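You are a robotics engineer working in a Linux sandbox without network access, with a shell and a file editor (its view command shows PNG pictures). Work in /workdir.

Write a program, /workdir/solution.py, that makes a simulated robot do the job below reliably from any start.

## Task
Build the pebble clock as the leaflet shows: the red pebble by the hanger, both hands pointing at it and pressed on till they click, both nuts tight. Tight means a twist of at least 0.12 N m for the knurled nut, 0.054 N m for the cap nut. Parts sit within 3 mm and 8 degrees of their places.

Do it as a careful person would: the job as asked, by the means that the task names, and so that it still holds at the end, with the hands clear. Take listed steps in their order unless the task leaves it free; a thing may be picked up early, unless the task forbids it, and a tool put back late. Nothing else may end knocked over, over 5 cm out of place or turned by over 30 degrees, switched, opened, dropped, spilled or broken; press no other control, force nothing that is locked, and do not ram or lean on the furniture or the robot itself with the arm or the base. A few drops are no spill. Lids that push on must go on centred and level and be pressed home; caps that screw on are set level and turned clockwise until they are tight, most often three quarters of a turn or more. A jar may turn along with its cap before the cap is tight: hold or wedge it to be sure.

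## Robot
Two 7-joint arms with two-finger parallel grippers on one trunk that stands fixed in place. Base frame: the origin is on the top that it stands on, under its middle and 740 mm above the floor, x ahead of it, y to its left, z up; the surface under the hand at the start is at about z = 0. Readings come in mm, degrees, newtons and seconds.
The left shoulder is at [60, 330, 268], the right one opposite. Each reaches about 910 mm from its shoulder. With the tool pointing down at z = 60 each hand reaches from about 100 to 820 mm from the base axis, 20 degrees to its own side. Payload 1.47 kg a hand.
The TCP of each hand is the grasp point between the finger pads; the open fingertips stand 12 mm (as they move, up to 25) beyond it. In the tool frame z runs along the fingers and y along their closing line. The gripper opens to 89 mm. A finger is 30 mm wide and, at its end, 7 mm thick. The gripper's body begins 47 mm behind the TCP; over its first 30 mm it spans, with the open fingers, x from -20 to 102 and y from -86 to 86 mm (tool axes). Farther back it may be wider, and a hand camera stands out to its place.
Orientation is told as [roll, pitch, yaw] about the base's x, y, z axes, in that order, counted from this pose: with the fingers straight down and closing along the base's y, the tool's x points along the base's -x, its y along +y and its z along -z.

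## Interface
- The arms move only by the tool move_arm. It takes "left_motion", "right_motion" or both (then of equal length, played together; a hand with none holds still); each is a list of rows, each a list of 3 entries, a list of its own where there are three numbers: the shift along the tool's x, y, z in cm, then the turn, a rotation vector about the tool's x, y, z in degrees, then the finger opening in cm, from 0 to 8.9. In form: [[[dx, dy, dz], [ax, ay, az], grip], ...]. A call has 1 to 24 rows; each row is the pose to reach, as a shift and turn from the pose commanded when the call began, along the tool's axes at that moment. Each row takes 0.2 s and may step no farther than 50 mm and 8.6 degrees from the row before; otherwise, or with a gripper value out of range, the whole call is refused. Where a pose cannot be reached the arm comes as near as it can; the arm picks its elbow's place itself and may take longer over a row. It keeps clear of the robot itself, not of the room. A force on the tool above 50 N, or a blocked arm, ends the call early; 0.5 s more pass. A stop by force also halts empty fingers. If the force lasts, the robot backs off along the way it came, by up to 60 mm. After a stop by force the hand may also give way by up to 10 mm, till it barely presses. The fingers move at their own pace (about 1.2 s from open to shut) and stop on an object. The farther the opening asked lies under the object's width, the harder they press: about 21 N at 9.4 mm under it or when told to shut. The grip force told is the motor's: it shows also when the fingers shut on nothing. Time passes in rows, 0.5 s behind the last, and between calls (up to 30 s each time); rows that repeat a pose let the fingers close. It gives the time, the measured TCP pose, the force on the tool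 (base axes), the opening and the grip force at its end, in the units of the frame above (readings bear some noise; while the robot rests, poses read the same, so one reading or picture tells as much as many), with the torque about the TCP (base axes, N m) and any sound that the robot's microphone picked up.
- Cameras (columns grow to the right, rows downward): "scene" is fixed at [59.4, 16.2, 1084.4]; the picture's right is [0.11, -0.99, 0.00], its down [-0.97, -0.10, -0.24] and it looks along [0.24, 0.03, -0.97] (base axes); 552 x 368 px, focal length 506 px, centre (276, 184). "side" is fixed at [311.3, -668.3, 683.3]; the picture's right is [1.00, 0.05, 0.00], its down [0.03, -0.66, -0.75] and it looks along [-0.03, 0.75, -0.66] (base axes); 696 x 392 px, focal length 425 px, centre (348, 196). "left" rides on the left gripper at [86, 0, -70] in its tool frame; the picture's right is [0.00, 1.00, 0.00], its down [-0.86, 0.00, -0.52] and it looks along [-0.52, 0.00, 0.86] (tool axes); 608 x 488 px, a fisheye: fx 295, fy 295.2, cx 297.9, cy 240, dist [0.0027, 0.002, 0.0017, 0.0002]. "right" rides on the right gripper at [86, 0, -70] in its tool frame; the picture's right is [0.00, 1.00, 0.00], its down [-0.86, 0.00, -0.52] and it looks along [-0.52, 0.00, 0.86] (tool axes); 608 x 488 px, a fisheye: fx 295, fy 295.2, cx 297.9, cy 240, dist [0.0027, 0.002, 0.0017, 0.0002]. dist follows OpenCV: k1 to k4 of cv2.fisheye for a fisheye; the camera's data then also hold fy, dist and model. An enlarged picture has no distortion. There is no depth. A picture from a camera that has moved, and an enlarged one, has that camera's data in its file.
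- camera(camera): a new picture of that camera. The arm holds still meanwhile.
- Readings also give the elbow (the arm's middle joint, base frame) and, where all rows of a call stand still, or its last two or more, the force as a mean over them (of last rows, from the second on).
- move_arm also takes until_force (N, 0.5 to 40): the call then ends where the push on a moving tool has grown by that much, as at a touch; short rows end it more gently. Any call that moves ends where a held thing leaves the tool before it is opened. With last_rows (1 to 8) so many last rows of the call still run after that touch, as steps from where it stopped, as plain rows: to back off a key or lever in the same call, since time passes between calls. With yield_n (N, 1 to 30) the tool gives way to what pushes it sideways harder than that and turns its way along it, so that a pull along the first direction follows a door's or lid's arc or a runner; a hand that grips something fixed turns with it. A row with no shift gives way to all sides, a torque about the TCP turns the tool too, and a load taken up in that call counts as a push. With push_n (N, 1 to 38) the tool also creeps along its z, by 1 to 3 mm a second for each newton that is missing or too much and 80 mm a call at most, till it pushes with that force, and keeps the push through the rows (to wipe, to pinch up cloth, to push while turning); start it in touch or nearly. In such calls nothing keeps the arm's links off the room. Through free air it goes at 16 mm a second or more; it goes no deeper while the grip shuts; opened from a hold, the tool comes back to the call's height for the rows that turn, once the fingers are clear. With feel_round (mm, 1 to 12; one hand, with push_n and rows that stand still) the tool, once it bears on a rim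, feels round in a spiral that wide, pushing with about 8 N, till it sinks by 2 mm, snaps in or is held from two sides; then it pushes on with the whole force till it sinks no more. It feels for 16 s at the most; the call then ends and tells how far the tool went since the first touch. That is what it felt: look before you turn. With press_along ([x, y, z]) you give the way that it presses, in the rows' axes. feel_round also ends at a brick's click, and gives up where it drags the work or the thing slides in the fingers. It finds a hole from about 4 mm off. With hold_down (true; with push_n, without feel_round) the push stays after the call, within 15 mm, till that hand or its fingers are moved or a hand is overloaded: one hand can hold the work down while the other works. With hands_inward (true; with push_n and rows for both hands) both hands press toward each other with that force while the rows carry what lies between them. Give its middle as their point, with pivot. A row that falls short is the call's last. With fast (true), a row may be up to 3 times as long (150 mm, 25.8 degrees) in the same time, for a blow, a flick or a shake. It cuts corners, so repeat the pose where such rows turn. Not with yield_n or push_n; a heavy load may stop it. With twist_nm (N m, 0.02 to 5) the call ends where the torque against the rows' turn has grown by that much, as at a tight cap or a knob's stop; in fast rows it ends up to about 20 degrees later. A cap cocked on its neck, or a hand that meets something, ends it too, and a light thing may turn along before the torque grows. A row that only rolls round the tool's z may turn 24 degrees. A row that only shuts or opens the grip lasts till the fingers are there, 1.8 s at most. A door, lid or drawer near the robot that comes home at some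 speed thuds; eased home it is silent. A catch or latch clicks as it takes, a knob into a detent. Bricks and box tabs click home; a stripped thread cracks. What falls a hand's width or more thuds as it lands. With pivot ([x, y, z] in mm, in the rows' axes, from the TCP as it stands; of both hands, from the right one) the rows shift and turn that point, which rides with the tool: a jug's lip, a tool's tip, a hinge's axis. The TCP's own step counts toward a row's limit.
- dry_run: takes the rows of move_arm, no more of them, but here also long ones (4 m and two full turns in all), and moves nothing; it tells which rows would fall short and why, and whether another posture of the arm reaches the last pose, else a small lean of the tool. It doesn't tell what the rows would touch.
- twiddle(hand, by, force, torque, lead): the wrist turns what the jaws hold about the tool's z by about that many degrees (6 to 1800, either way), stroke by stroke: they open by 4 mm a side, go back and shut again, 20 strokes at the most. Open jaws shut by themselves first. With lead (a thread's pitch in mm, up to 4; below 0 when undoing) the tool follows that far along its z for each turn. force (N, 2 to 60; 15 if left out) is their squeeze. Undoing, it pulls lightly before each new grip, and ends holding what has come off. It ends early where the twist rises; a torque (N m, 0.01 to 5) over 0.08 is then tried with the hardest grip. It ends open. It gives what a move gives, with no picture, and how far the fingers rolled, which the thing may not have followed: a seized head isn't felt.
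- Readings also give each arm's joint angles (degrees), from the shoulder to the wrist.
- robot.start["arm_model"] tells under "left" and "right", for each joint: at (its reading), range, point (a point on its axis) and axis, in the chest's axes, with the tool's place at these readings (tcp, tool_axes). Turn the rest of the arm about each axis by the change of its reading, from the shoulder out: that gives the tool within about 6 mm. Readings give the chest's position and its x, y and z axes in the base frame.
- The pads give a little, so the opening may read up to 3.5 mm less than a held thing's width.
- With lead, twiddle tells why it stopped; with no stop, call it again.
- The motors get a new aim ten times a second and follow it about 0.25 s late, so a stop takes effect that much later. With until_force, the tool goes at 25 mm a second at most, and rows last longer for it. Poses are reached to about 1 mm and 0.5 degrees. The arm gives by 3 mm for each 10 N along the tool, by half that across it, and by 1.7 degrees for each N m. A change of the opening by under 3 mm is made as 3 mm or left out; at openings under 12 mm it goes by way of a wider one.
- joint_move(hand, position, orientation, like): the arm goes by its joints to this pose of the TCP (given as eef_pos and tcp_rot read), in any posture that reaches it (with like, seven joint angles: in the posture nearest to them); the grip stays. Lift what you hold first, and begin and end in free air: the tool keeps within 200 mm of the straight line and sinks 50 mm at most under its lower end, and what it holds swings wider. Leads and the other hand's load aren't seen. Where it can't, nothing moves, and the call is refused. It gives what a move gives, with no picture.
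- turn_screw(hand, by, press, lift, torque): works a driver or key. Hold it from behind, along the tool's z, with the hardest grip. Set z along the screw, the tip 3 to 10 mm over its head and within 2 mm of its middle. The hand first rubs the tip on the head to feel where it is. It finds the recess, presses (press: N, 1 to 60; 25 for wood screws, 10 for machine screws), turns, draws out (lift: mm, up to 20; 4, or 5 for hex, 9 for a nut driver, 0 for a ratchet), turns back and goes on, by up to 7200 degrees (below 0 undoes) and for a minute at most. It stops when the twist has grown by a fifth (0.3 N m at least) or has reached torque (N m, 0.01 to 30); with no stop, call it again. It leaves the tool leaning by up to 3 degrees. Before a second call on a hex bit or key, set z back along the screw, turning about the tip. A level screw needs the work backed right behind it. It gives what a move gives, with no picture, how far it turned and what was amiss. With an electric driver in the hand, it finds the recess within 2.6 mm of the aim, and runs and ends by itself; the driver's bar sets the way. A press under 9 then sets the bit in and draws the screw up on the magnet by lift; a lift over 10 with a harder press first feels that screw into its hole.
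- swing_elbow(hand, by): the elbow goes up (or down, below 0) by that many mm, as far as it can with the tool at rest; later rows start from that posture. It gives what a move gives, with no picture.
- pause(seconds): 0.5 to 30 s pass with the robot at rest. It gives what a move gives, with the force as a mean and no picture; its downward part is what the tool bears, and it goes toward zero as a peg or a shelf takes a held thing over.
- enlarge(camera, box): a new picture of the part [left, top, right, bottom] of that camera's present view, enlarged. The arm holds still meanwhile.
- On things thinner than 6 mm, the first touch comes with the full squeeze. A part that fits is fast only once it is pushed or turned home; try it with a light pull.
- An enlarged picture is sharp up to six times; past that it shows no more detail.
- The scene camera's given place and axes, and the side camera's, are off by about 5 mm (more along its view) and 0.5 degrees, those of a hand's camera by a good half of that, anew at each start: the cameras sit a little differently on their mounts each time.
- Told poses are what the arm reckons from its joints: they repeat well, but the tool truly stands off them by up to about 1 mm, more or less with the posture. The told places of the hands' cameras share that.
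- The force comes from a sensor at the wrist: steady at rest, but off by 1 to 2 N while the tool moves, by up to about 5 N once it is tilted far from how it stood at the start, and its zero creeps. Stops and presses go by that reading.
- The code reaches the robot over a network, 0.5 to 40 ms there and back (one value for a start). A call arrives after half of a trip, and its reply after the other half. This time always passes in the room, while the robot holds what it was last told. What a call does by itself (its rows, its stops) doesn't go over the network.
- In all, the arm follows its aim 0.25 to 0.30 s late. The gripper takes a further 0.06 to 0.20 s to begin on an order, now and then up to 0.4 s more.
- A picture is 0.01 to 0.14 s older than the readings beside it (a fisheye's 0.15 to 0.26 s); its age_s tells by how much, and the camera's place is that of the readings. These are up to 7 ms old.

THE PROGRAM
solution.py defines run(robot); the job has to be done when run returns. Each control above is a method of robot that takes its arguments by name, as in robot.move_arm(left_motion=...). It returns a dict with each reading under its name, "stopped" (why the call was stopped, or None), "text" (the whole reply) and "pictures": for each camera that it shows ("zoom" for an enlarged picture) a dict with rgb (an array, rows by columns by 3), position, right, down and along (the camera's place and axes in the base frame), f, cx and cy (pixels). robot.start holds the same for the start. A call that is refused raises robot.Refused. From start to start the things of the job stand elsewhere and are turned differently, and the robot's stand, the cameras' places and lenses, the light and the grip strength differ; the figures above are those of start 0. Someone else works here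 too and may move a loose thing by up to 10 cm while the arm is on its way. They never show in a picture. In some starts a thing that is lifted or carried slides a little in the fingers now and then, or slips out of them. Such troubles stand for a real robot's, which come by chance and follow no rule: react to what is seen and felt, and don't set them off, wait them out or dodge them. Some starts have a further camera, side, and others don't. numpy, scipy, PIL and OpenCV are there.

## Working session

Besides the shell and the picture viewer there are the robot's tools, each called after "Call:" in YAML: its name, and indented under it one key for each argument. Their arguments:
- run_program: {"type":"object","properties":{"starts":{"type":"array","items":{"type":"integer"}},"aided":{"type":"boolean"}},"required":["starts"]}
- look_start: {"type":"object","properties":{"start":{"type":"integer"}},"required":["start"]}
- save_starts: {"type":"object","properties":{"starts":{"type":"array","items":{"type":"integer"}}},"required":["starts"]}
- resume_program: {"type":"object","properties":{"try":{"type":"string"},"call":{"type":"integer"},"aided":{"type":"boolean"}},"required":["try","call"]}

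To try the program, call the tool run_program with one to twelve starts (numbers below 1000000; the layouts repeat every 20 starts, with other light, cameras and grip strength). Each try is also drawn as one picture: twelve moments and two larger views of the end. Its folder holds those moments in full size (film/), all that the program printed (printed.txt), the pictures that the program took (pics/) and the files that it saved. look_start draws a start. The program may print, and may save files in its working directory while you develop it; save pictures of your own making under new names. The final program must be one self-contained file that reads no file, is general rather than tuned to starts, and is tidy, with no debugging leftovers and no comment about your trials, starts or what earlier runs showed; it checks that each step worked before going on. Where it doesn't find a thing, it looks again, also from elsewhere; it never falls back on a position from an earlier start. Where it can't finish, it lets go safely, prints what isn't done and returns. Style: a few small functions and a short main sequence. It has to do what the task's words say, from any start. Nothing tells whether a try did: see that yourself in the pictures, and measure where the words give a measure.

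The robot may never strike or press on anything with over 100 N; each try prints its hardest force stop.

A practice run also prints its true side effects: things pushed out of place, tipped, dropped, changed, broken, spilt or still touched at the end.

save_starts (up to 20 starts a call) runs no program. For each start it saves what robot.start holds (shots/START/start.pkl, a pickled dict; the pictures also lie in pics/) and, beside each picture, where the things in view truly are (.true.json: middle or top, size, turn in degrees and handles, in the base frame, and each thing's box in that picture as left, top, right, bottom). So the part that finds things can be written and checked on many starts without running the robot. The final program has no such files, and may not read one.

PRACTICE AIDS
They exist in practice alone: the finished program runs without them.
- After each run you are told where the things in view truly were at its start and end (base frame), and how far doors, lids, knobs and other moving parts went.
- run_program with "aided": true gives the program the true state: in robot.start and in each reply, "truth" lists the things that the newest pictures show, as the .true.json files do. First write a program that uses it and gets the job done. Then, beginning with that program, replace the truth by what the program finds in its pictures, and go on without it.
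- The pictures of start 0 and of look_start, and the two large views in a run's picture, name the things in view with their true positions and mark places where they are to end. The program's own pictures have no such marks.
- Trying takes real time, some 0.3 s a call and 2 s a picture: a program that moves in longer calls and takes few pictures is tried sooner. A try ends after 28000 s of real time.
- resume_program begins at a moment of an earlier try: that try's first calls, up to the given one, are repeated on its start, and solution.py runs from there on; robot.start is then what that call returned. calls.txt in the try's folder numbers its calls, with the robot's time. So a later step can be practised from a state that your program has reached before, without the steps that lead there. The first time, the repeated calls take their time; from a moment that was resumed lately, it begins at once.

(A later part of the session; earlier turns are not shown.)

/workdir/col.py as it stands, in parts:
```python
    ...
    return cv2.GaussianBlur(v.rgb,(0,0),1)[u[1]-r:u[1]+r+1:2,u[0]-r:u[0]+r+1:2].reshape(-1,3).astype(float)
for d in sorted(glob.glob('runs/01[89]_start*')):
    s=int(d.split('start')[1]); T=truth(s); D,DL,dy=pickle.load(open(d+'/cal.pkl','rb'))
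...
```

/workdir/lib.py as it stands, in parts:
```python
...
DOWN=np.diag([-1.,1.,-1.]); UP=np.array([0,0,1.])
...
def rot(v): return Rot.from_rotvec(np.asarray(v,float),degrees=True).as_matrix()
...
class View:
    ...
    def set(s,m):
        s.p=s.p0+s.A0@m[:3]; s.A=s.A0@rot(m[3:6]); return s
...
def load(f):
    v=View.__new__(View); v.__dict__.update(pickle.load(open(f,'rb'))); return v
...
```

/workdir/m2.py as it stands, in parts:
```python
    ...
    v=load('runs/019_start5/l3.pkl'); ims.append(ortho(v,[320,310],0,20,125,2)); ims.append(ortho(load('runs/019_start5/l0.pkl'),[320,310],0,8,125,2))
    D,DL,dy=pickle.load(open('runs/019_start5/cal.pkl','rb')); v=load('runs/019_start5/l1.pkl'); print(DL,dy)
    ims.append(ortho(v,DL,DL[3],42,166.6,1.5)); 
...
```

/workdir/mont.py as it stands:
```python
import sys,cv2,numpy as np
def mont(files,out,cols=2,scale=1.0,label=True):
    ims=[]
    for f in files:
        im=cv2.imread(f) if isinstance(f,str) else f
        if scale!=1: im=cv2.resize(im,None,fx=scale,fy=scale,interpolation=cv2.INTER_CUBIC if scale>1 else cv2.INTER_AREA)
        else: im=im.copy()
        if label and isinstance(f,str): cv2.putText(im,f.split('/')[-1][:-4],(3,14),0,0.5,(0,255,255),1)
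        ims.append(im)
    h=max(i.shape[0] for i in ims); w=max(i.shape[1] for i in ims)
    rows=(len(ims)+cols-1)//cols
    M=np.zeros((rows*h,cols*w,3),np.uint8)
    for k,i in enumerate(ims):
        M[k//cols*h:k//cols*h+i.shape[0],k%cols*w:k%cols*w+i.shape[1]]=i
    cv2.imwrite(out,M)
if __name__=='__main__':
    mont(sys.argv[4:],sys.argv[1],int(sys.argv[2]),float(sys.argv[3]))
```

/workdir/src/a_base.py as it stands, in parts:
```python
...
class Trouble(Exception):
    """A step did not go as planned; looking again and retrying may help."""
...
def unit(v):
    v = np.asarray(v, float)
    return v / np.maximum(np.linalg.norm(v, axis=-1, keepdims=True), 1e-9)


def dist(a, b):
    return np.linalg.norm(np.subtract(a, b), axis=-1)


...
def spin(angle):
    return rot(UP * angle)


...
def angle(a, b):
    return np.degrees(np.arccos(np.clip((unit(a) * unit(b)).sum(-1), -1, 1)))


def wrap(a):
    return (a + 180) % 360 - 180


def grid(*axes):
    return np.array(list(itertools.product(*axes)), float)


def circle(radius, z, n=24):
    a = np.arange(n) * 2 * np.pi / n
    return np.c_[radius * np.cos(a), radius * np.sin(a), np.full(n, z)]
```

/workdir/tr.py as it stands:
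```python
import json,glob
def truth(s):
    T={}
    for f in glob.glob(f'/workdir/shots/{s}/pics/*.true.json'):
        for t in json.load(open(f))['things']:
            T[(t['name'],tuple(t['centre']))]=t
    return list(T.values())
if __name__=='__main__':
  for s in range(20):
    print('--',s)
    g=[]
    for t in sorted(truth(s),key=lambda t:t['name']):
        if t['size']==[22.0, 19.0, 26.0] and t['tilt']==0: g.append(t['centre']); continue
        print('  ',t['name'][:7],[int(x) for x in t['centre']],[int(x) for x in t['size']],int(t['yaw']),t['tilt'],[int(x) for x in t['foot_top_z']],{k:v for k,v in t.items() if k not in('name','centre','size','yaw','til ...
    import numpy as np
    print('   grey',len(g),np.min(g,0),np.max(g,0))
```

View /workdir/v/a.png

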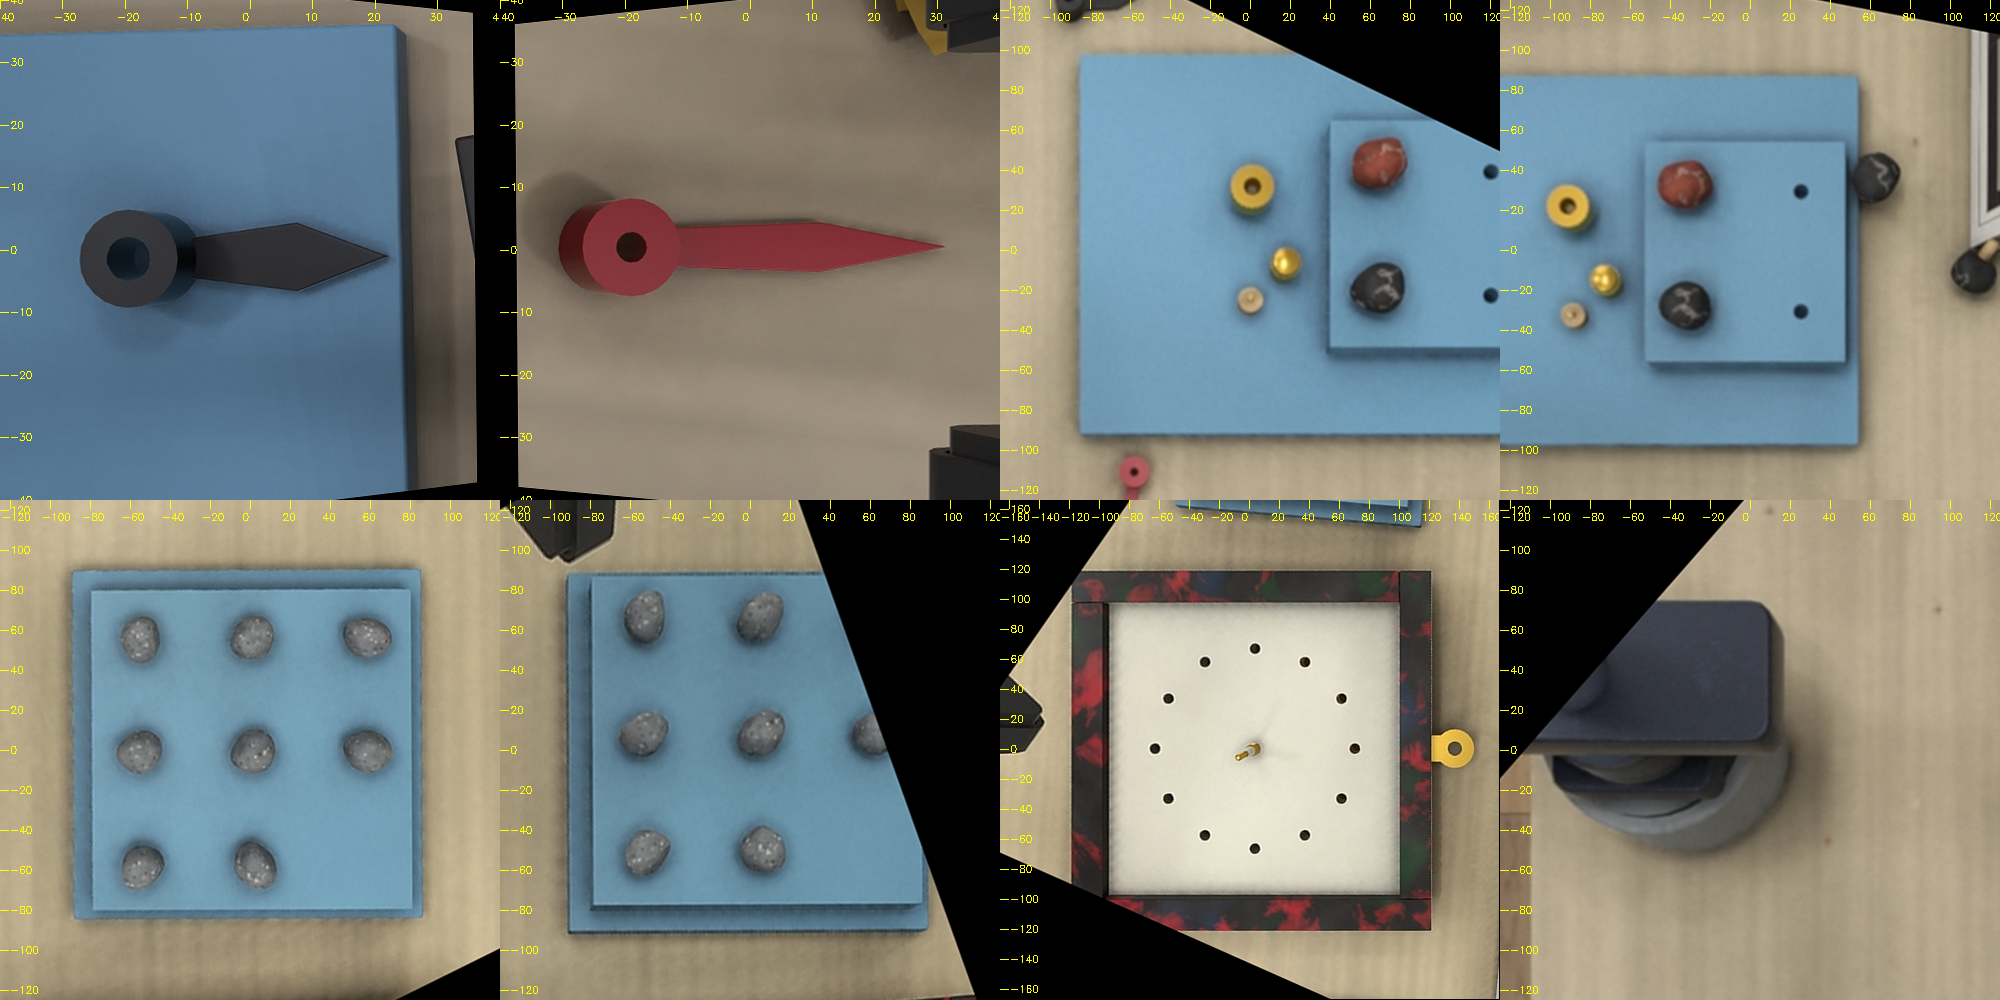

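```bash
cd /workdir && python3 - <<'E'
import pickle,textwrap
R=pickle.load(open('radii.pkl','rb'))
def tab(k): return '\n'.join('    '+l for l in textwrap.wrap(' '.join(map(str,R[k])),92))
open('src/b_kit.py','w').write('''
# ---------------------------------------------------------------- the kit

FACE, FRAME, INNER, OUTER, RING = 34., 42., 99., 120., 68.   # the dial's heights and half widths
SHAFT, PEG, WALL = 66.5, 10., 285.

# The stones' radii in tenths of a mm, along a spiral of 160 directions from top to peg.
RED_STONE = """
%s"""
BLACK_STONE = """
%s"""
GREY_STONE = """
%s"""
''' % (tab('red'),tab('black'),tab('grey')) + '''

def cylinder(radius, low, high):
    return np.vstack([circle(radius, z) for z in (low, (low + high) / 2, high)])


def pebble(radii):
    k = np.arange(160) + .5
    z, a = 1 - k / 80, k * np.pi * (3 - 5 ** .5)
    spiral = np.c_[np.sqrt(1 - z * z)[:, None] * np.c_[np.cos(a), np.sin(a)], z]
    return [spiral * np.array(radii.split(), float)[:, None] / 10, cylinder(3, -19, -9)]


def clock_hand(length, widest, half):
    edge = [(4, 2.9), (4, -2.9), (widest, half), (widest, -half), (length, 0)]
    return [cylinder(7.5, -4.5, 4.5), np.array([(x, y, z) for x, y in edge for z in (-4.5, -2.8)])]


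# Each part is a list of convex pieces. The first is gripped; z is up and x along the blade.
SHAPES = {
    'red pebble': pebble(RED_STONE),
    'black pebble': pebble(BLACK_STONE),
    'grey pebble': pebble(GREY_STONE),
    'hour hand': clock_hand(38.3, 23.5, 5.4),
    'minute hand': clock_hand(54.3, 34, 4.1),
    'knurled nut': [cylinder(10.4, -4, 4)],
    'cap nut': [np.vstack([cylinder(7.5, -4.6, 4.6), circle(6.5, 7.1), circle(3, 8)])],
}
COLOURS = {'red pebble': 'red', 'black pebble': 'dark', 'grey pebble': 'dark', 'hour hand': 'dark',
           'minute hand': 'red', 'knurled nut': 'brass', 'cap nut': 'brass'}
SEATS = {'red pebble': 43., 'black pebble': 43., 'grey pebble': 43., 'hour hand': 47.5,
         'minute hand': 57.3, 'knurled nut': 38., 'cap nut': 66.5}
MARKS = ['red pebble'] + ['grey pebble' if hour % 3 else 'black pebble' for hour in range(1, 12)]


class Part:
    def __init__(self, kind, p, R):
        self.kind, self.p, self.R = kind, np.array(p, float), R

    def pieces(self):
        return [piece @ self.R.T + self.p for piece in SHAPES[self.kind]]

    def points(self):
        return np.vstack(self.pieces())

    def tilt(self):
        return angle(self.R[:, 2], UP)

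    def moved(self, p, R):
        """This part as seen from outside a frame at (p, R) in which it is now given."""
        return Part(self.kind, p + R @ self.p, R @ self.R)

    def within(self, p, R):
        return self.moved(-R.T @ p, R.T)


def gripper_boxes(gap):
    """Boxes (x, y and z limits in the tool frame) around the two fingers and the rest of the hand."""
    g = gap / 2
    tip = TIP - max(0, gap - 40) ** 2 / 190
    fingers = [box for s in (-1, 1) for box in (
        ((-15.5, 15.5), (s * g, s * (g + 7)), (tip - 40, tip)),
        ((-9, 9), (s * g, s * (g + 13.5)), (tip - 45, tip - 9)))]
    body = [((-14, 14), (-g - 30, g + 30), (-50, tip - 45)), ((-20, 20), (-g - 50, g + 50), (-75, -38)),
            ((-40, 40), (-52, 52), (-130, -53)), ((38, 103), (-22, 22), (-105, -60)),
            ((-62, -30), (-28, 28), (-125, -78)), ((-50, 50), (-50, 50), (-290, -130))]
    return fingers + body
''')
E
cat > src/c_see.py <<'E'


# ---------------------------------------------------------------- pictures

CORNER, SIZE = np.array([-80., -700.]), (840, 1400)    # maps have 1 mm cells: x down, y across


def disc(diameter):
    return cv2.getStructuringElement(cv2.MORPH_ELLIPSE, (int(diameter) | 1,) * 2)


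def morph(mask, how, diameter):
    return cv2.morphologyEx(mask.astype(np.uint8), how, disc(diameter)) > 0


def contours(mask):
    found = cv2.findContours(mask.astype(np.uint8), cv2.RETR_EXTERNAL, cv2.CHAIN_APPROX_NONE)[0]
    return sorted(found, key=cv2.contourArea, reverse=True)


def fill(shape, outlines):
    mask = np.zeros(shape, np.uint8)
    for points in outlines:
        hull = cv2.convexHull(np.round(np.clip(points, -3e4, 3e4) * 8).astype(np.int32))
        cv2.fillConvexPoly(mask, hull, 1, shift=3)
    return mask > 0


def cells(points):
    return (np.asarray(points)[..., :2] - CORNER)[..., ::-1]


def lookup(image, uv):
    u, v = np.moveaxis(np.rint(uv).astype(np.int32), -1, 0)
    return image[np.clip(v, 0, image.shape[0] - 1), np.clip(u, 0, image.shape[1] - 1)]


def sample(image, uv):
    return cv2.remap(image, uv.astype(np.float32), None, cv2.INTER_LINEAR, borderMode=cv2.BORDER_REPLICATE)


class View:
    """An enlarged picture of a hand camera, with that camera's calibration applied."""

    def __init__(self, picture, arm):
        self.arm, self.pose, self.gap = arm, arm.pose(), arm.gap()
        self.rgb = cv2.GaussianBlur(picture['rgb'].astype(np.float32), (0, 0), 1.)
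        self.shape, self.f = self.rgb.shape[:2], picture['f']
        self.centre = np.array([picture['cx'], picture['cy']])
        u, _, v = np.linalg.svd(np.array([picture[k] for k in ('right', 'down', 'along')]).T)
        self.told = np.array(picture['position']), u @ v
        self.correct(arm.mount, arm.bias)

    def correct(self, mount, bias):
        p, A = self.told
        self.p, self.A = p + A @ mount[:3] + bias, A @ rot(mount[3:])
        return self

    def px(self, points):
        d = (np.asarray(points, float) - self.p) @ self.A
        return d[..., :2] / np.maximum(d[..., 2:], 1) * self.f + self.centre

    def ray(self, uv):
        d = (np.asarray(uv, float) - self.centre) / self.f
        return unit(np.concatenate([d, np.ones_like(d[..., :1])], -1) @ self.A.T)

    def on(self, uv, z):
        d = self.ray(uv)
        return self.p + d * ((z - self.p[2]) / d[..., 2:])

    def scale(self, point):
        return self.f / dist(self.p, point)

    def shows(self, points):
        uv = self.px(points)
        return ((uv >= 0) & (uv < self.shape[::-1])).all(-1)

    def cover(self, solids):
        """The pixels covered by these convex solids."""
        return fill(self.shape, [self.px(s) for s in solids])

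    def fingers(self):
        p, R = self.pose
        return self.cover([grid(*box) @ R.T + p for box in gripper_boxes(self.gap)[:4]])

    def flat(self, image, z):
        """The image as a map of the level plane at height z."""
        corners = np.float32([[0, 0], [0, 400], [400, 400], [400, 0]])
        H = cv2.getPerspectiveTransform(corners, np.float32(cells(self.on(corners, z))))
        return cv2.warpPerspective(image.astype(np.float32), H, SIZE[::-1])

    def colour(self, name):
        """The pixels of one material, told by their colour against the dial's white."""
        r, g, b = np.moveaxis(np.log(self.rgb / self.arm.white + .03), -1, 0)
        warm, green, light = r - b, g - (r + b) / 2, (r + g + b) / 3
        plain = (green > -.09) & (green < .13)
        if name == 'dark':
            return plain & (warm > -.35) & (((warm < -.065) & (light < -.2)) | ((warm < .1) & (light < -.7)))
        return {'blue': warm < -.35, 'wood': plain & (warm > .1) & (warm < .4),
                'red': (green < -.09) & (warm > .15), 'brass': (green > .13) & (warm > 0)}[name]


# ---------------------------------------------------------------- fitting a part to its outlines

TURNS = Rotation.random(1500, random_state=0).as_matrix()


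def outline(view, mask, hidden, near, reach):
    """The planes that graze the blob of the mask near a point: their normals and offsets."""
    scale = view.scale(near)
    mask = morph(morph(mask & ~hidden, cv2.MORPH_OPEN, .6 * scale), cv2.MORPH_CLOSE, 1.6 * scale)
    spot = view.px(near)
    blobs = [(cv2.pointPolygonTest(c, tuple(map(float, spot)), True) / scale, cv2.contourArea(c) / scale ** 2, c)
             for c in contours(mask)[:8]]
    blobs = [(min(inside, 0) + area ** .5, c) for inside, area, c in blobs if inside > -reach and area > 12]
    if not blobs:
        return np.zeros((0, 4))
    c = max(blobs, key=lambda b: b[0])[1][:, 0].astype(float)
    k = max(2, int(.9 * scale))
    along = unit(sum(np.roll(c, -i, 0) - np.roll(c, i, 0) for i in range(1, k + 1)))
    c, along = c[::k], along[::k]
    out = np.c_[-along[:, 1], along[:, 0]]
    steps = np.linspace(-.9, .9, 19) * scale
    profile = sample(view.rgb, c[:, None] + out[:, None] * steps[:, None])
    contrast = dist(profile[:, 4:], profile[:, :-4])
    c = c + out * steps[2:-2][contrast.argmax(1), None]
    beyond = c + out * scale
    good = (contrast.max(1) > 9) & ~lookup(hidden, beyond) & ((beyond > 0) & (beyond < view.shape[::-1])).all(1)
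    normals = unit(np.cross(view.ray(c + along), view.ray(c)))[good]
    return np.c_[normals, normals @ view.p]


def misfit(pieces, planes, p, R):
    """For each pose and plane: the gap to the nearest piece, and the lever of the point that touches."""
    normals = (planes[:, :3] @ R).astype(np.float32)
    tops = np.stack([piece[(normals @ piece.T.astype(np.float32)).argmax(-1)] for piece in pieces])
    gaps = (tops * normals).sum(-1) + p @ planes[:, :3].T - planes[:, 3]
    nearest = abs(gaps).argmin(0)[None]
    return (np.take_along_axis(gaps, nearest, 0)[0],
            np.take_along_axis(tops, nearest[..., None], 0)[0] @ R.transpose(0, 2, 1))


def settle(pieces, planes, p, R, widths, firm):
    """Robust Gauss-Newton steps for many poses at once; firm (6 x 6) holds them near their start."""
    n, total = planes[:, :3], np.zeros((len(p), 6, 1))
    for width in widths:
        gaps, levers = misfit(pieces, planes, p, R)
        J = np.concatenate([np.broadcast_to(n, levers.shape), np.cross(levers, n) * np.pi / 180], -1)
        JW = (J / (1 + (gaps[..., None] / width) ** 2) ** 2).transpose(0, 2, 1)
        step = -np.linalg.solve(JW @ J + firm + np.diag([.1] * 3 + [.002] * 3), JW @ gaps[..., None] + firm @ total)
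        total += step
        p, R = p + step[:, :3, 0], Rotation.from_rotvec(step[:, 3:, 0], degrees=True).as_matrix() @ R
    gaps = misfit(pieces, planes, p, R)[0]
    return p, R, (1 / (1 + (gaps / widths[-1]) ** 2)).mean(1)


def recognise(kind, planes):
    """The pose of such a part that best explains the outlines, and how well (0 to 1)."""
    pieces = SHAPES[kind][:1 if 'pebble' in kind else 2]
    middle = np.linalg.lstsq(np.c_[planes[:, :3], np.ones(len(planes))], planes[:, 3], rcond=None)[0][:3]
    R = TURNS if 'pebble' in kind else TURNS[:500]
    p = middle - R @ np.mean([piece.mean(0) for piece in pieces], 0)
    for every, widths, keep in ((len(planes) // 60 + 1, (4, 1.5, .8), 120), (2, (1, .6, .4, .3), 10), (1, (.3,) * 6, 1)):
        p, R, score = settle(pieces, planes[::every], p, R, widths, np.zeros((6, 6)))
        best = np.argsort(-score)[:keep]
        p, R, score = p[best], R[best], score[best]
    flip = kind == 'knurled nut' and R[0, 2, 2] < 0
    return Part(kind, p[0], R[0] @ DOWN if flip else R[0]), score[0]


def follow(part, pieces, planes, axes, give):
    """The pose near the expected one; give is how far it may be off along and about the axes."""
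    frame = np.kron(np.eye(2), axes)
    firm = frame @ np.diag(.5 / np.square(give)) @ frame.T
    p, R, score = settle(pieces, planes, part.p[None], part.R[None], (5, 3, 2, 1.2, .8, .5, .4, .4), firm)
    return Part(part.kind, p[0], R[0]), score[0]


def filled(view, part, hidden):
    """The share of the part's visible silhouette that has the part's colour."""
    pieces = part.pieces()[:1 if 'pebble' in part.kind else 2]
    inside = view.cover(pieces) & ~hidden
    mask = morph(view.colour(COLOURS[part.kind]), cv2.MORPH_CLOSE, 3 * view.scale(part.p))
    return (mask & inside).sum() / max(inside.sum(), 1)
E
cat > src/d_table.py <<'E'


# ---------------------------------------------------------------- the table

class Dial:
    """The dial's pose; its x axis points to the hanger."""

    def __init__(self, x, y, yaw):
        self.p, self.yaw, self.R = np.array([x, y, 0.]), yaw, spin(yaw)

    def at(self, points):
        return np.asarray(points, float) @ self.R.T + self.p

    def holes(self):
        return self.at(circle(RING, FACE, 12) * [1, -1, 1])

    def solids(self):
        """The four sides of the frame, then the hanger."""
        side = grid((INNER, OUTER), (-OUTER, OUTER), (FACE, FRAME))
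        hanger = grid((OUTER, 150), (-14, 14), (30, FRAME))
        return [self.at(side @ spin(a).T) for a in (0, 90, 180, 270)] + [self.at(hanger)]

    def body(self):
        return self.at(grid((-OUTER, OUTER), (-OUTER, OUTER), (21, FRAME)))


def find_dial(views):
    """The dial's rough pose up to quarter turns: a light square within a dark frame."""
    seen = sum(v.flat(~v.fingers(), 38) for v in views)
    light = sum(v.flat(np.log(v.rgb[..., 1] + 5) * ~v.fingers(), 38) for v in views) / np.maximum(seen, 1e-3)
    light = cv2.resize(np.where(seen > .5, light, np.median(light[seen > .5])), None, fx=.5, fy=.5)
    best = (0,)
    for yaw in range(0, 90, 3):
        square = [fill((181, 181), [(grid((-h, h), (-h, h), [0]) @ spin(yaw).T)[:, 1::-1] / 2 + 90])
                  for h in (84, 96, 103, 116)]
        inner, frame = square[1] & ~square[0], square[3] & ~square[2]
        match = cv2.filter2D(light, -1, inner / inner.sum() - frame / frame.sum())
        best = max(best, (match.max(), *(np.array(np.unravel_index(match.argmax(), match.shape)) * 2 + CORNER), yaw))
    if best[0] < .7:
        raise Trouble('the dial is not in view')
    return Dial(*best[1:])


def refine_dial(dial, views, reach=9):
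    """The dial's exact pose from the inner edges of its frame, or None if they are not there."""
    steps, rows = np.arange(-reach, reach, .25), []
    for view, side in itertools.product(views, (0, 90, 180, 270)):
        R = dial.R @ spin(side)
        z = FRAME if (view.p - dial.p) @ R[:, 0] > INNER else FACE
        along = np.arange(-84, 85, 4.)
        scan = grid(along, INNER + steps, [z])[:, [1, 0, 2]].reshape(len(along), -1, 3) @ R.T + dial.p
        profile = sample(view.rgb[..., 1] / view.arm.white[1], view.px(scan))
        fall = profile[:, :-4] - profile[:, 4:]
        good = (fall.max(1) > .13) & view.shows(scan).all(1) & ~lookup(view.fingers(), view.px(scan)).any(1)
        rows += [(*R[:2, 0], -np.radians(s), steps[2:-2][k]) for s, k in zip(along[good], fall.argmax(1)[good])]
    rows = np.array(rows).reshape(-1, 4)
    if len(rows) < 25:
        return None
    fit = least_squares(lambda x: rows[:, :3] @ x - rows[:, 3], np.zeros(3), loss='cauchy', f_scale=.4)
    agree = rows[abs(fit.fun) < .9, :2]
    if np.linalg.eigvalsh(agree.T @ agree)[0] < 8 or len(agree) < .55 * len(rows):
        return None
    return Dial(*(dial.p[:2] + fit.x[:2]), dial.yaw + fit.x[2])


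def turn_to_hanger(dial, views):
    brass = np.max([v.flat(v.colour('brass'), 38) for v in views], 0)
    choices = [Dial(*dial.p[:2], dial.yaw + a) for a in (0, 90, 180, 270)]
    shares = [lookup(brass, cells(d.at(circle(9, 0) + [136, 0, 0]))).mean() for d in choices]
    if max(shares) < .4:
        raise Trouble('the hanger is not in view')
    return choices[np.argmax(shares)]


def find_mats(views):
    """The two blue mats with their racks, and the nuts' posts, as lists of solids."""
    seen = sum(v.flat(~v.fingers(), 8) for v in views)
    blue = sum(v.flat(v.colour('blue') & ~v.fingers(), 8) for v in views) / np.maximum(seen, .5) > .55
    blocks, posts = [], []
    for c in contours(morph(blue, cv2.MORPH_OPEN, 9)):
        (u, v), (a, b), turn = cv2.minAreaRect(c)
        if cv2.contourArea(c) < 18000:
            break
        p, R = np.r_[CORNER + (v, u), 0], spin((45 - turn) % 90 - 45)
        if max(a, b) < 205:
            shapes = [grid((-h, h), (-h, h), (0, z)) for h, z in ((90, 8), (80, 20))]
        else:
            shapes = [grid((-115, 115), (-95, 95), (0, 8)), grid((10, 110), (-55, 55), (0, 20))]
            posts += [(cylinder(r, 8, z) + [-30, y, 0]) @ R.T + p
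                      for y, r, z in ((22, 7, 14), (22, 3, 19), (-30, 6, 14), (-30, 3, 19))]
        blocks += [s @ R.T + p for s in shapes]
    return blocks, posts


def find_walls(views, known):
    """The map of large unknown things, such as the leaflet and the cloths, and of unseen places."""
    bare = np.max([v.flat(morph(v.colour('wood'), cv2.MORPH_OPEN, 7), 0) for v in views], 0) > .5
    bare = morph(bare, cv2.MORPH_OPEN, 7) | fill(SIZE, [cells(s) for s in known])
    labels = cv2.connectedComponents(bare.astype(np.uint8))[1]
    table = labels == np.bincount(labels[bare]).argmax()
    return morph(morph(~table, cv2.MORPH_CLOSE, 9), cv2.MORPH_OPEN, 45)


def raise_to(heights, solids):
    for solid in sorted(solids, key=lambda s: s[:, 2].max()):
        inside = fill(SIZE, [cells(solid)])
        heights[inside] = np.maximum(heights[inside], solid[:, 2].max())
    return heights


STAND = [grid((-80, 77), (-29, 29), (0, 108)), cylinder(57, 0, 70) - [8, 0, 0], cylinder(35, 0, WALL) - [10, 0, 0],
         *(cylinder(r, 0, z) + [60, y, 0] for y in (-330, 330) for r, z in ((66, 20), (58, WALL)))]


class Table:
    """What is known of the things on the table."""

    def __init__(self):
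        self.dial, self.blocks, self.posts = None, [], []
        self.walls = np.ones(SIZE, bool)
        self.loose, self.fitted = [], {}        # fitted: by place, in the dial's frame

    def parts(self, but=None):
        fitted = [part.moved(self.dial.p, self.dial.R) for part in self.fitted.values()]
        return [part for part in self.loose if part is not but] + fitted

    def clutter(self, but=None):
        """The solids that can hide a part or be mistaken for it."""
        if self.dial is None:
            return []
        shaft = [self.dial.at(cylinder(4.5, FACE, z)) for z in (FRAME, SHAFT)]
        return (self.dial.solids() + shaft + self.posts + STAND[:2]
                + [piece for part in self.parts(but) for piece in part.pieces()])

    def ground(self):
        face = [self.dial.at(grid((-INNER, INNER), (-INNER, INNER), [FACE]))] if self.dial else []
        return raise_to(np.zeros(SIZE, np.float32), self.blocks + face)

    def heights(self, but=None, more=()):
        return raise_to(np.maximum(self.ground(), self.walls * np.float32(WALL)), self.clutter(but) + STAND + list(more))

    def hidden(self, view, near, but=None):
        """The pixels in which a part near this point cannot be told from other things."""
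        solids = [s for s in self.clutter(but) if dist(s[:, :2], near[:2]).min() < 260]
        if near[2] < FACE - 8:
            solids.append(self.dial.body())
        return morph(view.cover(solids) | view.fingers(), cv2.MORPH_DILATE, 2.4 * view.scale(near))

    def map(self, views):
        self.blocks, self.posts = find_mats(views)
        near_stand = grid((-80, 110), (-420, 420), [0])
        self.walls = find_walls(views, self.blocks + [self.dial.body(), near_stand])

    def strays(self, views):
        """Colour and rough place of the part-sized blobs that nothing known explains, largest first."""
        ground, walls, found = self.ground(), morph(self.walls, cv2.MORPH_ERODE, 11), []
        holes = [circle(4, 0) + hole for hole in self.dial.holes()]
        for view, colour in itertools.product(views, ('brass', 'red', 'dark')):
            scale = view.f / view.p[2]
            known = view.cover(self.clutter() + holes + STAND) | view.fingers()
            mask = view.colour(colour) & ~morph(known, cv2.MORPH_DILATE, 6 * scale)
            for c in contours(morph(morph(mask, cv2.MORPH_OPEN, 3 * scale), cv2.MORPH_CLOSE, 3 * scale)):
                middle, z = c[:, 0].mean(0), FACE + 8
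                for _ in range(2):
                    z = lookup(ground, cells(view.on(middle, z))) + 9
                p = view.on(middle, z)
                area = cv2.contourArea(np.float32(view.on(c[:, 0], z)[:, :2]))
                if 55 < area < 1700 and p[0] > 20 and not lookup(walls, cells(p)):
                    found.append((angle(view.p - p, UP) - min(area, 250) / 8, colour, p))
        return [(colour, p) for _, colour, p in sorted(found, key=lambda f: f[0])]
E
cat > off.py <<'E'
import glob,pickle,time,sys
exec(''.join(open(f).read() for f in sorted(glob.glob('/workdir/src/[a-d]_*.py'))))
from tr import truth
from mont import mont
class FA:
    def __init__(s): s.mount=np.zeros(6); s.bias=np.zeros(3); s.white=np.full(3,200.)
    def pose(s): return s._p
    def gap(s): return s._g
def old(f,arm,gap=88.8):
    d=pickle.load(open(f,'rb')); arm._p=d['pose']; arm._g=gap; A=d['A']
    return View(dict(rgb=d['rgb'],f=d['f'],cx=d['c'][0],cy=d['c'][1],position=d['p'],right=A[:,0],down=A[:,1],along=A[:,2]),arm)
def whiten(views,dial):
    for a in set(v.arm for v in views):
        P=dial.at(np.vstack([circle(r,FACE) for r in (30,45,85)]))
        a.white=np.median(np.vstack([lookup(v.rgb,v.px(P))[v.shows(P)] for v in views if v.arm is a]),0)
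E
cat > t1.py <<'E'
exec(open('off.py').read())
ims=[]
for d in sorted(glob.glob('runs/01[89]_start*')):
    s=int(d.split('start')[1]); T=truth(s); D,DL,dy=pickle.load(open(d+'/cal.pkl','rb'))
    a,b=FA(),FA(); a.bias[2]=34-D[2]; b.bias[2]=34-DL[2]
    V=[old(f'{d}/r{k}.pkl',a) for k in range(4)]+[old(f'{d}/l{k}.pkl',b) for k in range(4)]
    t0=time.time(); t=Table(); d0=find_dial(V); whiten(V,d0); d1=refine_dial(d0,V); t.dial=turn_to_hanger(d1,V); t1=time.time()
    t.map(V); t2=time.time(); S=t.strays(V); t3=time.time(); H=t.heights(); t4=time.time()
    U=[]
    for c,p in S:
        if not any(c==c2 and dist(p[:2],q[:2])<22 for c2,q in U): U.append((c,p))
    print(s,np.round(t.dial.p[:2]-(D[:2]+DL[:2])/2,2),round(wrap(t.dial.yaw-dy),1),len(t.blocks),len(U),np.round([t1-t0,t2-t1,t3-t2,t4-t3],1),
      'miss',[(x['name'],x['centre']) for x in T if 'dial' not in x['name'] and min(dist(p[:2],x['centre'][:2]) for c,p in U)>12],
      'extra',[(c,p.round().tolist()) for c,p in U if min(dist(p[:2],x['centre'][:2]) for x in T)>12])
    im=cv2.applyColorMap(np.uint8(np.sqrt(H/285)*255),cv2.COLORMAP_JET)
    for c,p in U: cv2.circle(im,tuple(cells(p).astype(int)),9,dict(red=(0,0,255),dark=(0,0,0),brass=(0,255,255))[c],-1)
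    cv2.putText(im,str(s),(20,80),0,3,(255,255,255),5)
    ims.append(cv2.resize(im,None,fx=.3,fy=.3,interpolation=cv2.INTER_AREA))
mont(ims,'v/a.png',4)
E
python3 t1.py
```

```text
7 [0.03 0.06] 0.3 4 33 [0.5 0.3 0.2 0. ] miss [('knurled nut', [240.0, -258.0, 18.0]), ('hour hand', [169.0, -209.0, 13.0])] extra [('dark', [273.0, 352.0, 17.0]), ('dark', [386.0, -297.0, 9.0]), ('dark', [159.0, -222.0, 17.0]), ('dark', [224.0, -374.0, 9.0]), ('dark', [180.0, 287.0, 17.0]), ('dark', [366.0, -231.0, 29.0]), ('dark', [361.0, 258.0, 9.0]), ('dark', [310.0, -375.0, 9.0]), ('dark', [259.0, 448.0, 9.0]), ('brass', [213.0, -301.0, 17.0]), ('dark', [530.0, 207.0, 9.0]), ('red', [640.0, -203.0, 9.0]), ('dark', [211.0, 504.0, 9.0]), ('dark', [681.0, 322.0, 9.0]), ('dark', [318.0, -182.0, 17.0]), ('dark', [501.0, -215.0, 9.0]), ('dark', [299.0, 461.0, 9.0]), ('brass', [320.0, -467.0, 9.0]), ('dark', [153.0, -322.0, 9.0]), ('dark', [333.0, 340.0, 29.0])]
0 [ 0.94 -0.46] 0.2 4 37 [0.6 0.4 0.2 0. ] miss [('knurled nut', [300.0, -203.0, 18.0])] extra [('dark', [264.0, -120.0, 17.0]), ('dark', [377.0, 274.0, 29.0]), ('dark', [306.0, 392.0, 17.0]), ('dark', [307.0, -327.0, 9.0]), ('dark', [435.0, -266.0, 9.0]), ('dark', [255.0, -314.0, 9.0]), ('dark', [521.0, 291.0, 9.0]), ('dark', [331.0, 219.0, 17.0]), ('dark', [197.0, -249.0, 9.0]), ('dark', [599.0, 314.0, 9.0]), ('dark', [523.0, -131.0, 9.0]), ('dark', [491.0, 91.0, 9.0]), ('dark', [536.0, -159.0, 9.0]), ('dark', [227.0, 358.0, 9.0]), ('dark', [342.0, -338.0, 9.0]), ('dark', [399.0, 177.0, 9.0]), ('dark', [546.0, -132.0, 9.0]), ('dark', [397.0, 151.0, 43.0]), ('dark', [573.0, -140.0, 9.0]), ('dark', [485.0, 25.0, 9.0]), ('dark', [731.0, 236.0, 9.0]), ('dark', [376.0, 520.0, 9.0]), ('dark', [316.0, 489.0, 9.0])]
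1 [ 0.85 -0.45] 0.1 4 31 [0.6 0.3 0.2 0. ] miss [('knurled nut', [240.0, -158.0, 18.0])] extra [('dark', [362.0, 362.0, 9.0]), ('dark', [389.0, -187.0, 9.0]), ('dark', [181.0, 362.0, 17.0]), ('dark', [335.0, 293.0, 29.0]), ('dark', [179.0, 332.0, 9.0]), ('dark', [232.0, -82.0, 9.0]), ('brass', [238.0, -194.0, 17.0]), ('dark', [316.0, 449.0, 17.0]), ('dark', [211.0, 450.0, 17.0]), ('dark', [679.0, -369.0, 9.0]), ('dark', [682.0, -170.0, 9.0]), ('dark', [507.0, 319.0, 9.0]), ('dark', [213.0, 267.0, 9.0]), ('dark', [348.0, -278.0, 9.0]), ('dark', [371.0, -90.0, 17.0]), ('dark', [285.0, -84.0, 9.0]), ('dark', [212.0, 601.0, 9.0])]
10 [-0.8  -0.62] -0.5 4 33 [0.6 0.3 0.2 0. ] miss [('hour hand', [203.0, -142.0, 6.0])] extra [('dark', [212.0, -152.0, 9.0]), ('dark', [411.0, 322.0, 9.0]), ('dark', [325.0, -347.0, 17.0]), ('dark', [445.0, -255.0, 9.0]), ('dark', [373.0, 256.0, 29.0]), ('dark', [320.0, 218.0, 9.0]), ('dark', [439.0, -277.0, 17.0]), ('brass', [284.0, -266.0, 17.0]), ('dark', [734.0, -172.0, 9.0]), ('dark', [315.0, 492.0, 9.0]), ('dark', [263.0, 550.0, 9.0]), ('red', [689.0, 243.0, 9.0]), ('dark', [403.0, 516.0, 9.0]), ('dark', [578.0, 293.0, 9.0]), ('dark', [514.0, -127.0, 9.0]), ('dark', [446.0, 525.0, 9.0]), ('dark', [614.0, 317.0, 9.0]), ('dark', [547.0, -126.0, 9.0]), ('dark', [379.0, 521.0, 9.0])]
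11 [ 0.42 -0.08] -0.6 4 34 [0.6 0.3 0.2 0. ] miss [('knurled nut', [290.0, -208.0, 18.0])] extra [('dark', [435.0, -223.0, 17.0]), ('dark', [345.0, -328.0, 9.0]), ('dark', [327.0, 218.0, 9.0]), ('dark', [229.0, 348.0, 9.0]), ('dark', [411.0, 305.0, 9.0]), ('dark', [229.0, 306.0, 9.0]), ('dark', [342.0, 400.0, 9.0]), ('dark', [379.0, -133.0, 17.0]), ('dark', [600.0, 269.0, 9.0]), ('brass', [271.0, -250.0, 17.0]), ('dark', [227.0, -327.0, 9.0]), ('dark', [269.0, 217.0, 9.0]), ('dark', [525.0, 247.0, 9.0]), ('dark', [730.0, 240.0, 9.0]), ('dark', [266.0, 551.0, 9.0]), ('dark', [277.0, -325.0, 9.0]), ('dark', [642.0, -167.0, 9.0]), ('dark', [376.0, 217.0, 9.0]), ('dark', [526.0, -179.0, 9.0]), ('dark', [379.0, 522.0, 9.0])]
13 [ 0.   -0.13] 0.1 4 32 [0.6 0.3 0.2 0. ] miss [('knurled nut', [313.0, -223.0, 18.0])] extra [('dark', [359.0, -337.0, 17.0]), ('dark', [461.0, -231.0, 9.0]), ('dark', [372.0, 256.0, 29.0]), ('dark', [346.0, 401.0, 9.0]), ('dark', [319.0, 219.0, 9.0]), ('dark', [410.0, -138.0, 17.0]), ('dark', [230.0, 365.0, 17.0]), ('dark', [618.0, 215.0, 9.0]), ('brass', [302.0, -281.0, 17.0]), ('dark', [228.0, 331.0, 9.0]), ('dark', [292.0, 224.0, 17.0]), ('dark', [695.0, -171.0, 9.0]), ('dark', [503.0, -201.0, 9.0]), ('dark', [406.0, 348.0, 17.0]), ('dark', [263.0, 550.0, 9.0]), ('dark', [624.0, -227.0, 9.0]), ('dark', [432.0, -133.0, 17.0]), ('dark', [730.0, 245.0, 9.0])]
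15 [0.18 0.64] -0.3 4 28 [0.6 0.3 0.2 0. ] miss [] extra [('dark', [411.0, 324.0, 17.0]), ('dark', [434.0, -228.0, 9.0]), ('dark', [328.0, 218.0, 9.0]), ('dark', [412.0, 299.0, 17.0]), ('dark', [399.0, -147.0, 17.0]), ('dark', [504.0, 271.0, 9.0]), ('dark', [578.0, 304.0, 9.0]), ('dark', [313.0, 495.0, 9.0]), ('dark', [734.0, -185.0, 9.0]), ('dark', [494.0, -140.0, 9.0]), ('dark', [697.0, 228.0, 9.0]), ('dark', [258.0, 560.0, 9.0]), ('dark', [519.0, -142.0, 9.0])]
2 [0.39 0.16] 0.2 4 26 [0.6 0.3 0.2 0. ] miss [('knurled nut', [240.0, -208.0, 18.0])] extra [('dark', [363.0, 315.0, 9.0]), ('dark', [386.0, -228.0, 9.0]), ('dark', [315.0, -328.0, 9.0]), ('dark', [313.0, 400.0, 9.0]), ('dark', [219.0, 401.0, 9.0]), ('dark', [182.0, 311.0, 17.0]), ('dark', [307.0, 218.0, 9.0]), ('dark', [209.0, 219.0, 9.0]), ('dark', [688.0, -222.0, 9.0]), ('brass', [247.0, -248.0, 17.0]), ('dark', [495.0, 279.0, 9.0]), ('dark', [211.0, 554.0, 9.0])]
3 [ 0.13 -0.1 ] 0.5 4 26 [0.5 0.3 0.2 0. ] miss [('knurled nut', [281.0, -226.0, 18.0])] extra [('dark', [405.0, 335.0, 17.0]), ('dark', [311.0, -347.0, 9.0]), ('dark', [339.0, -348.0, 9.0]), ('dark', [425.0, -253.0, 17.0]), ('dark', [371.0, 252.0, 29.0]), ('dark', [315.0, 217.0, 17.0]), ('dark', [405.0, -160.0, 9.0]), ('dark', [643.0, 253.0, 9.0]), ('dark', [319.0, 399.0, 17.0]), ('dark', [265.0, 549.0, 9.0]), ('dark', [219.0, -339.0, 17.0]), ('dark', [668.0, -188.0, 9.0])]
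4 [ 0.07 -0.26] 0.4 4 29 [0.6 0.3 0.2 0. ] miss [('knurled nut', [290.0, -208.0, 18.0])] extra [('dark', [410.0, 312.0, 17.0]), ('dark', [436.0, -223.0, 17.0]), ('dark', [328.0, -327.0, 9.0]), ('dark', [367.0, -326.0, 9.0]), ('dark', [369.0, 251.0, 29.0]), ('dark', [316.0, 216.0, 9.0]), ('dark', [401.0, 523.0, 9.0]), ('dark', [436.0, -260.0, 17.0]), ('brass', [278.0, -245.0, 17.0]), ('dark', [256.0, -327.0, 9.0]), ('dark', [276.0, 223.0, 17.0]), ('dark', [733.0, -176.0, 9.0]), ('dark', [575.0, 338.0, 9.0]), ('dark', [455.0, 544.0, 9.0]), ('dark', [411.0, -130.0, 9.0])]
5 [ 0.95 -0.01] -0.2 4 26 [0.6 0.3 0.2 0. ] miss [('knurled nut', [290.0, -208.0, 18.0])] extra [('dark', [436.0, -223.0, 9.0]), ('dark', [373.0, 252.0, 29.0]), ('dark', [412.0, 353.0, 17.0]), ('dark', [319.0, 218.0, 9.0]), ('dark', [602.0, 197.0, 9.0]), ('dark', [403.0, 523.0, 9.0]), ('dark', [370.0, -327.0, 9.0]), ('brass', [306.0, -245.0, 17.0]), ('dark', [452.0, 546.0, 9.0]), ('dark', [413.0, -132.0, 9.0]), ('dark', [228.0, 364.0, 9.0]), ('dark', [315.0, 491.0, 9.0])]
6 [-0.04  0.4 ] 0.5 4 27 [0.6 0.3 0.2 0. ] miss [('knurled nut', [285.0, -228.0, 18.0])] extra [('dark', [417.0, -188.0, 29.0]), ('dark', [326.0, 219.0, 9.0]), ('dark', [347.0, 402.0, 9.0]), ('dark', [411.0, 303.0, 17.0]), ('dark', [230.0, 364.0, 17.0]), ('dark', [229.0, 323.0, 9.0]), ('brass', [266.0, -274.0, 17.0]), ('dark', [731.0, -195.0, 9.0]), ('dark', [315.0, 497.0, 9.0]), ('dark', [263.0, 552.0, 9.0]), ('dark', [633.0, 296.0, 9.0]), ('dark', [730.0, 239.0, 9.0]), ('dark', [541.0, 273.0, 9.0])]
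8 [-0.43  0.12] 0.2 4 30 [0.6 0.3 0.2 0. ] miss [('knurled nut', [274.0, -205.0, 18.0])] extra [('dark', [419.0, -235.0, 9.0]), ('dark', [373.0, 255.0, 29.0]), ('dark', [335.0, -330.0, 9.0]), ('dark', [397.0, 522.0, 9.0]), ('dark', [230.0, 375.0, 17.0]), ('dark', [398.0, -142.0, 9.0]), ('dark', [301.0, 400.0, 17.0]), ('dark', [395.0, -334.0, 9.0]), ('dark', [233.0, -120.0, 9.0]), ('dark', [618.0, 283.0, 9.0]), ('dark', [537.0, 255.0, 9.0]), ('dark', [732.0, 243.0, 9.0]), ('dark', [265.0, 548.0, 9.0]), ('dark', [546.0, -157.0, 9.0]), ('dark', [732.0, -198.0, 9.0]), ('dark', [442.0, 522.0, 9.0])]
```

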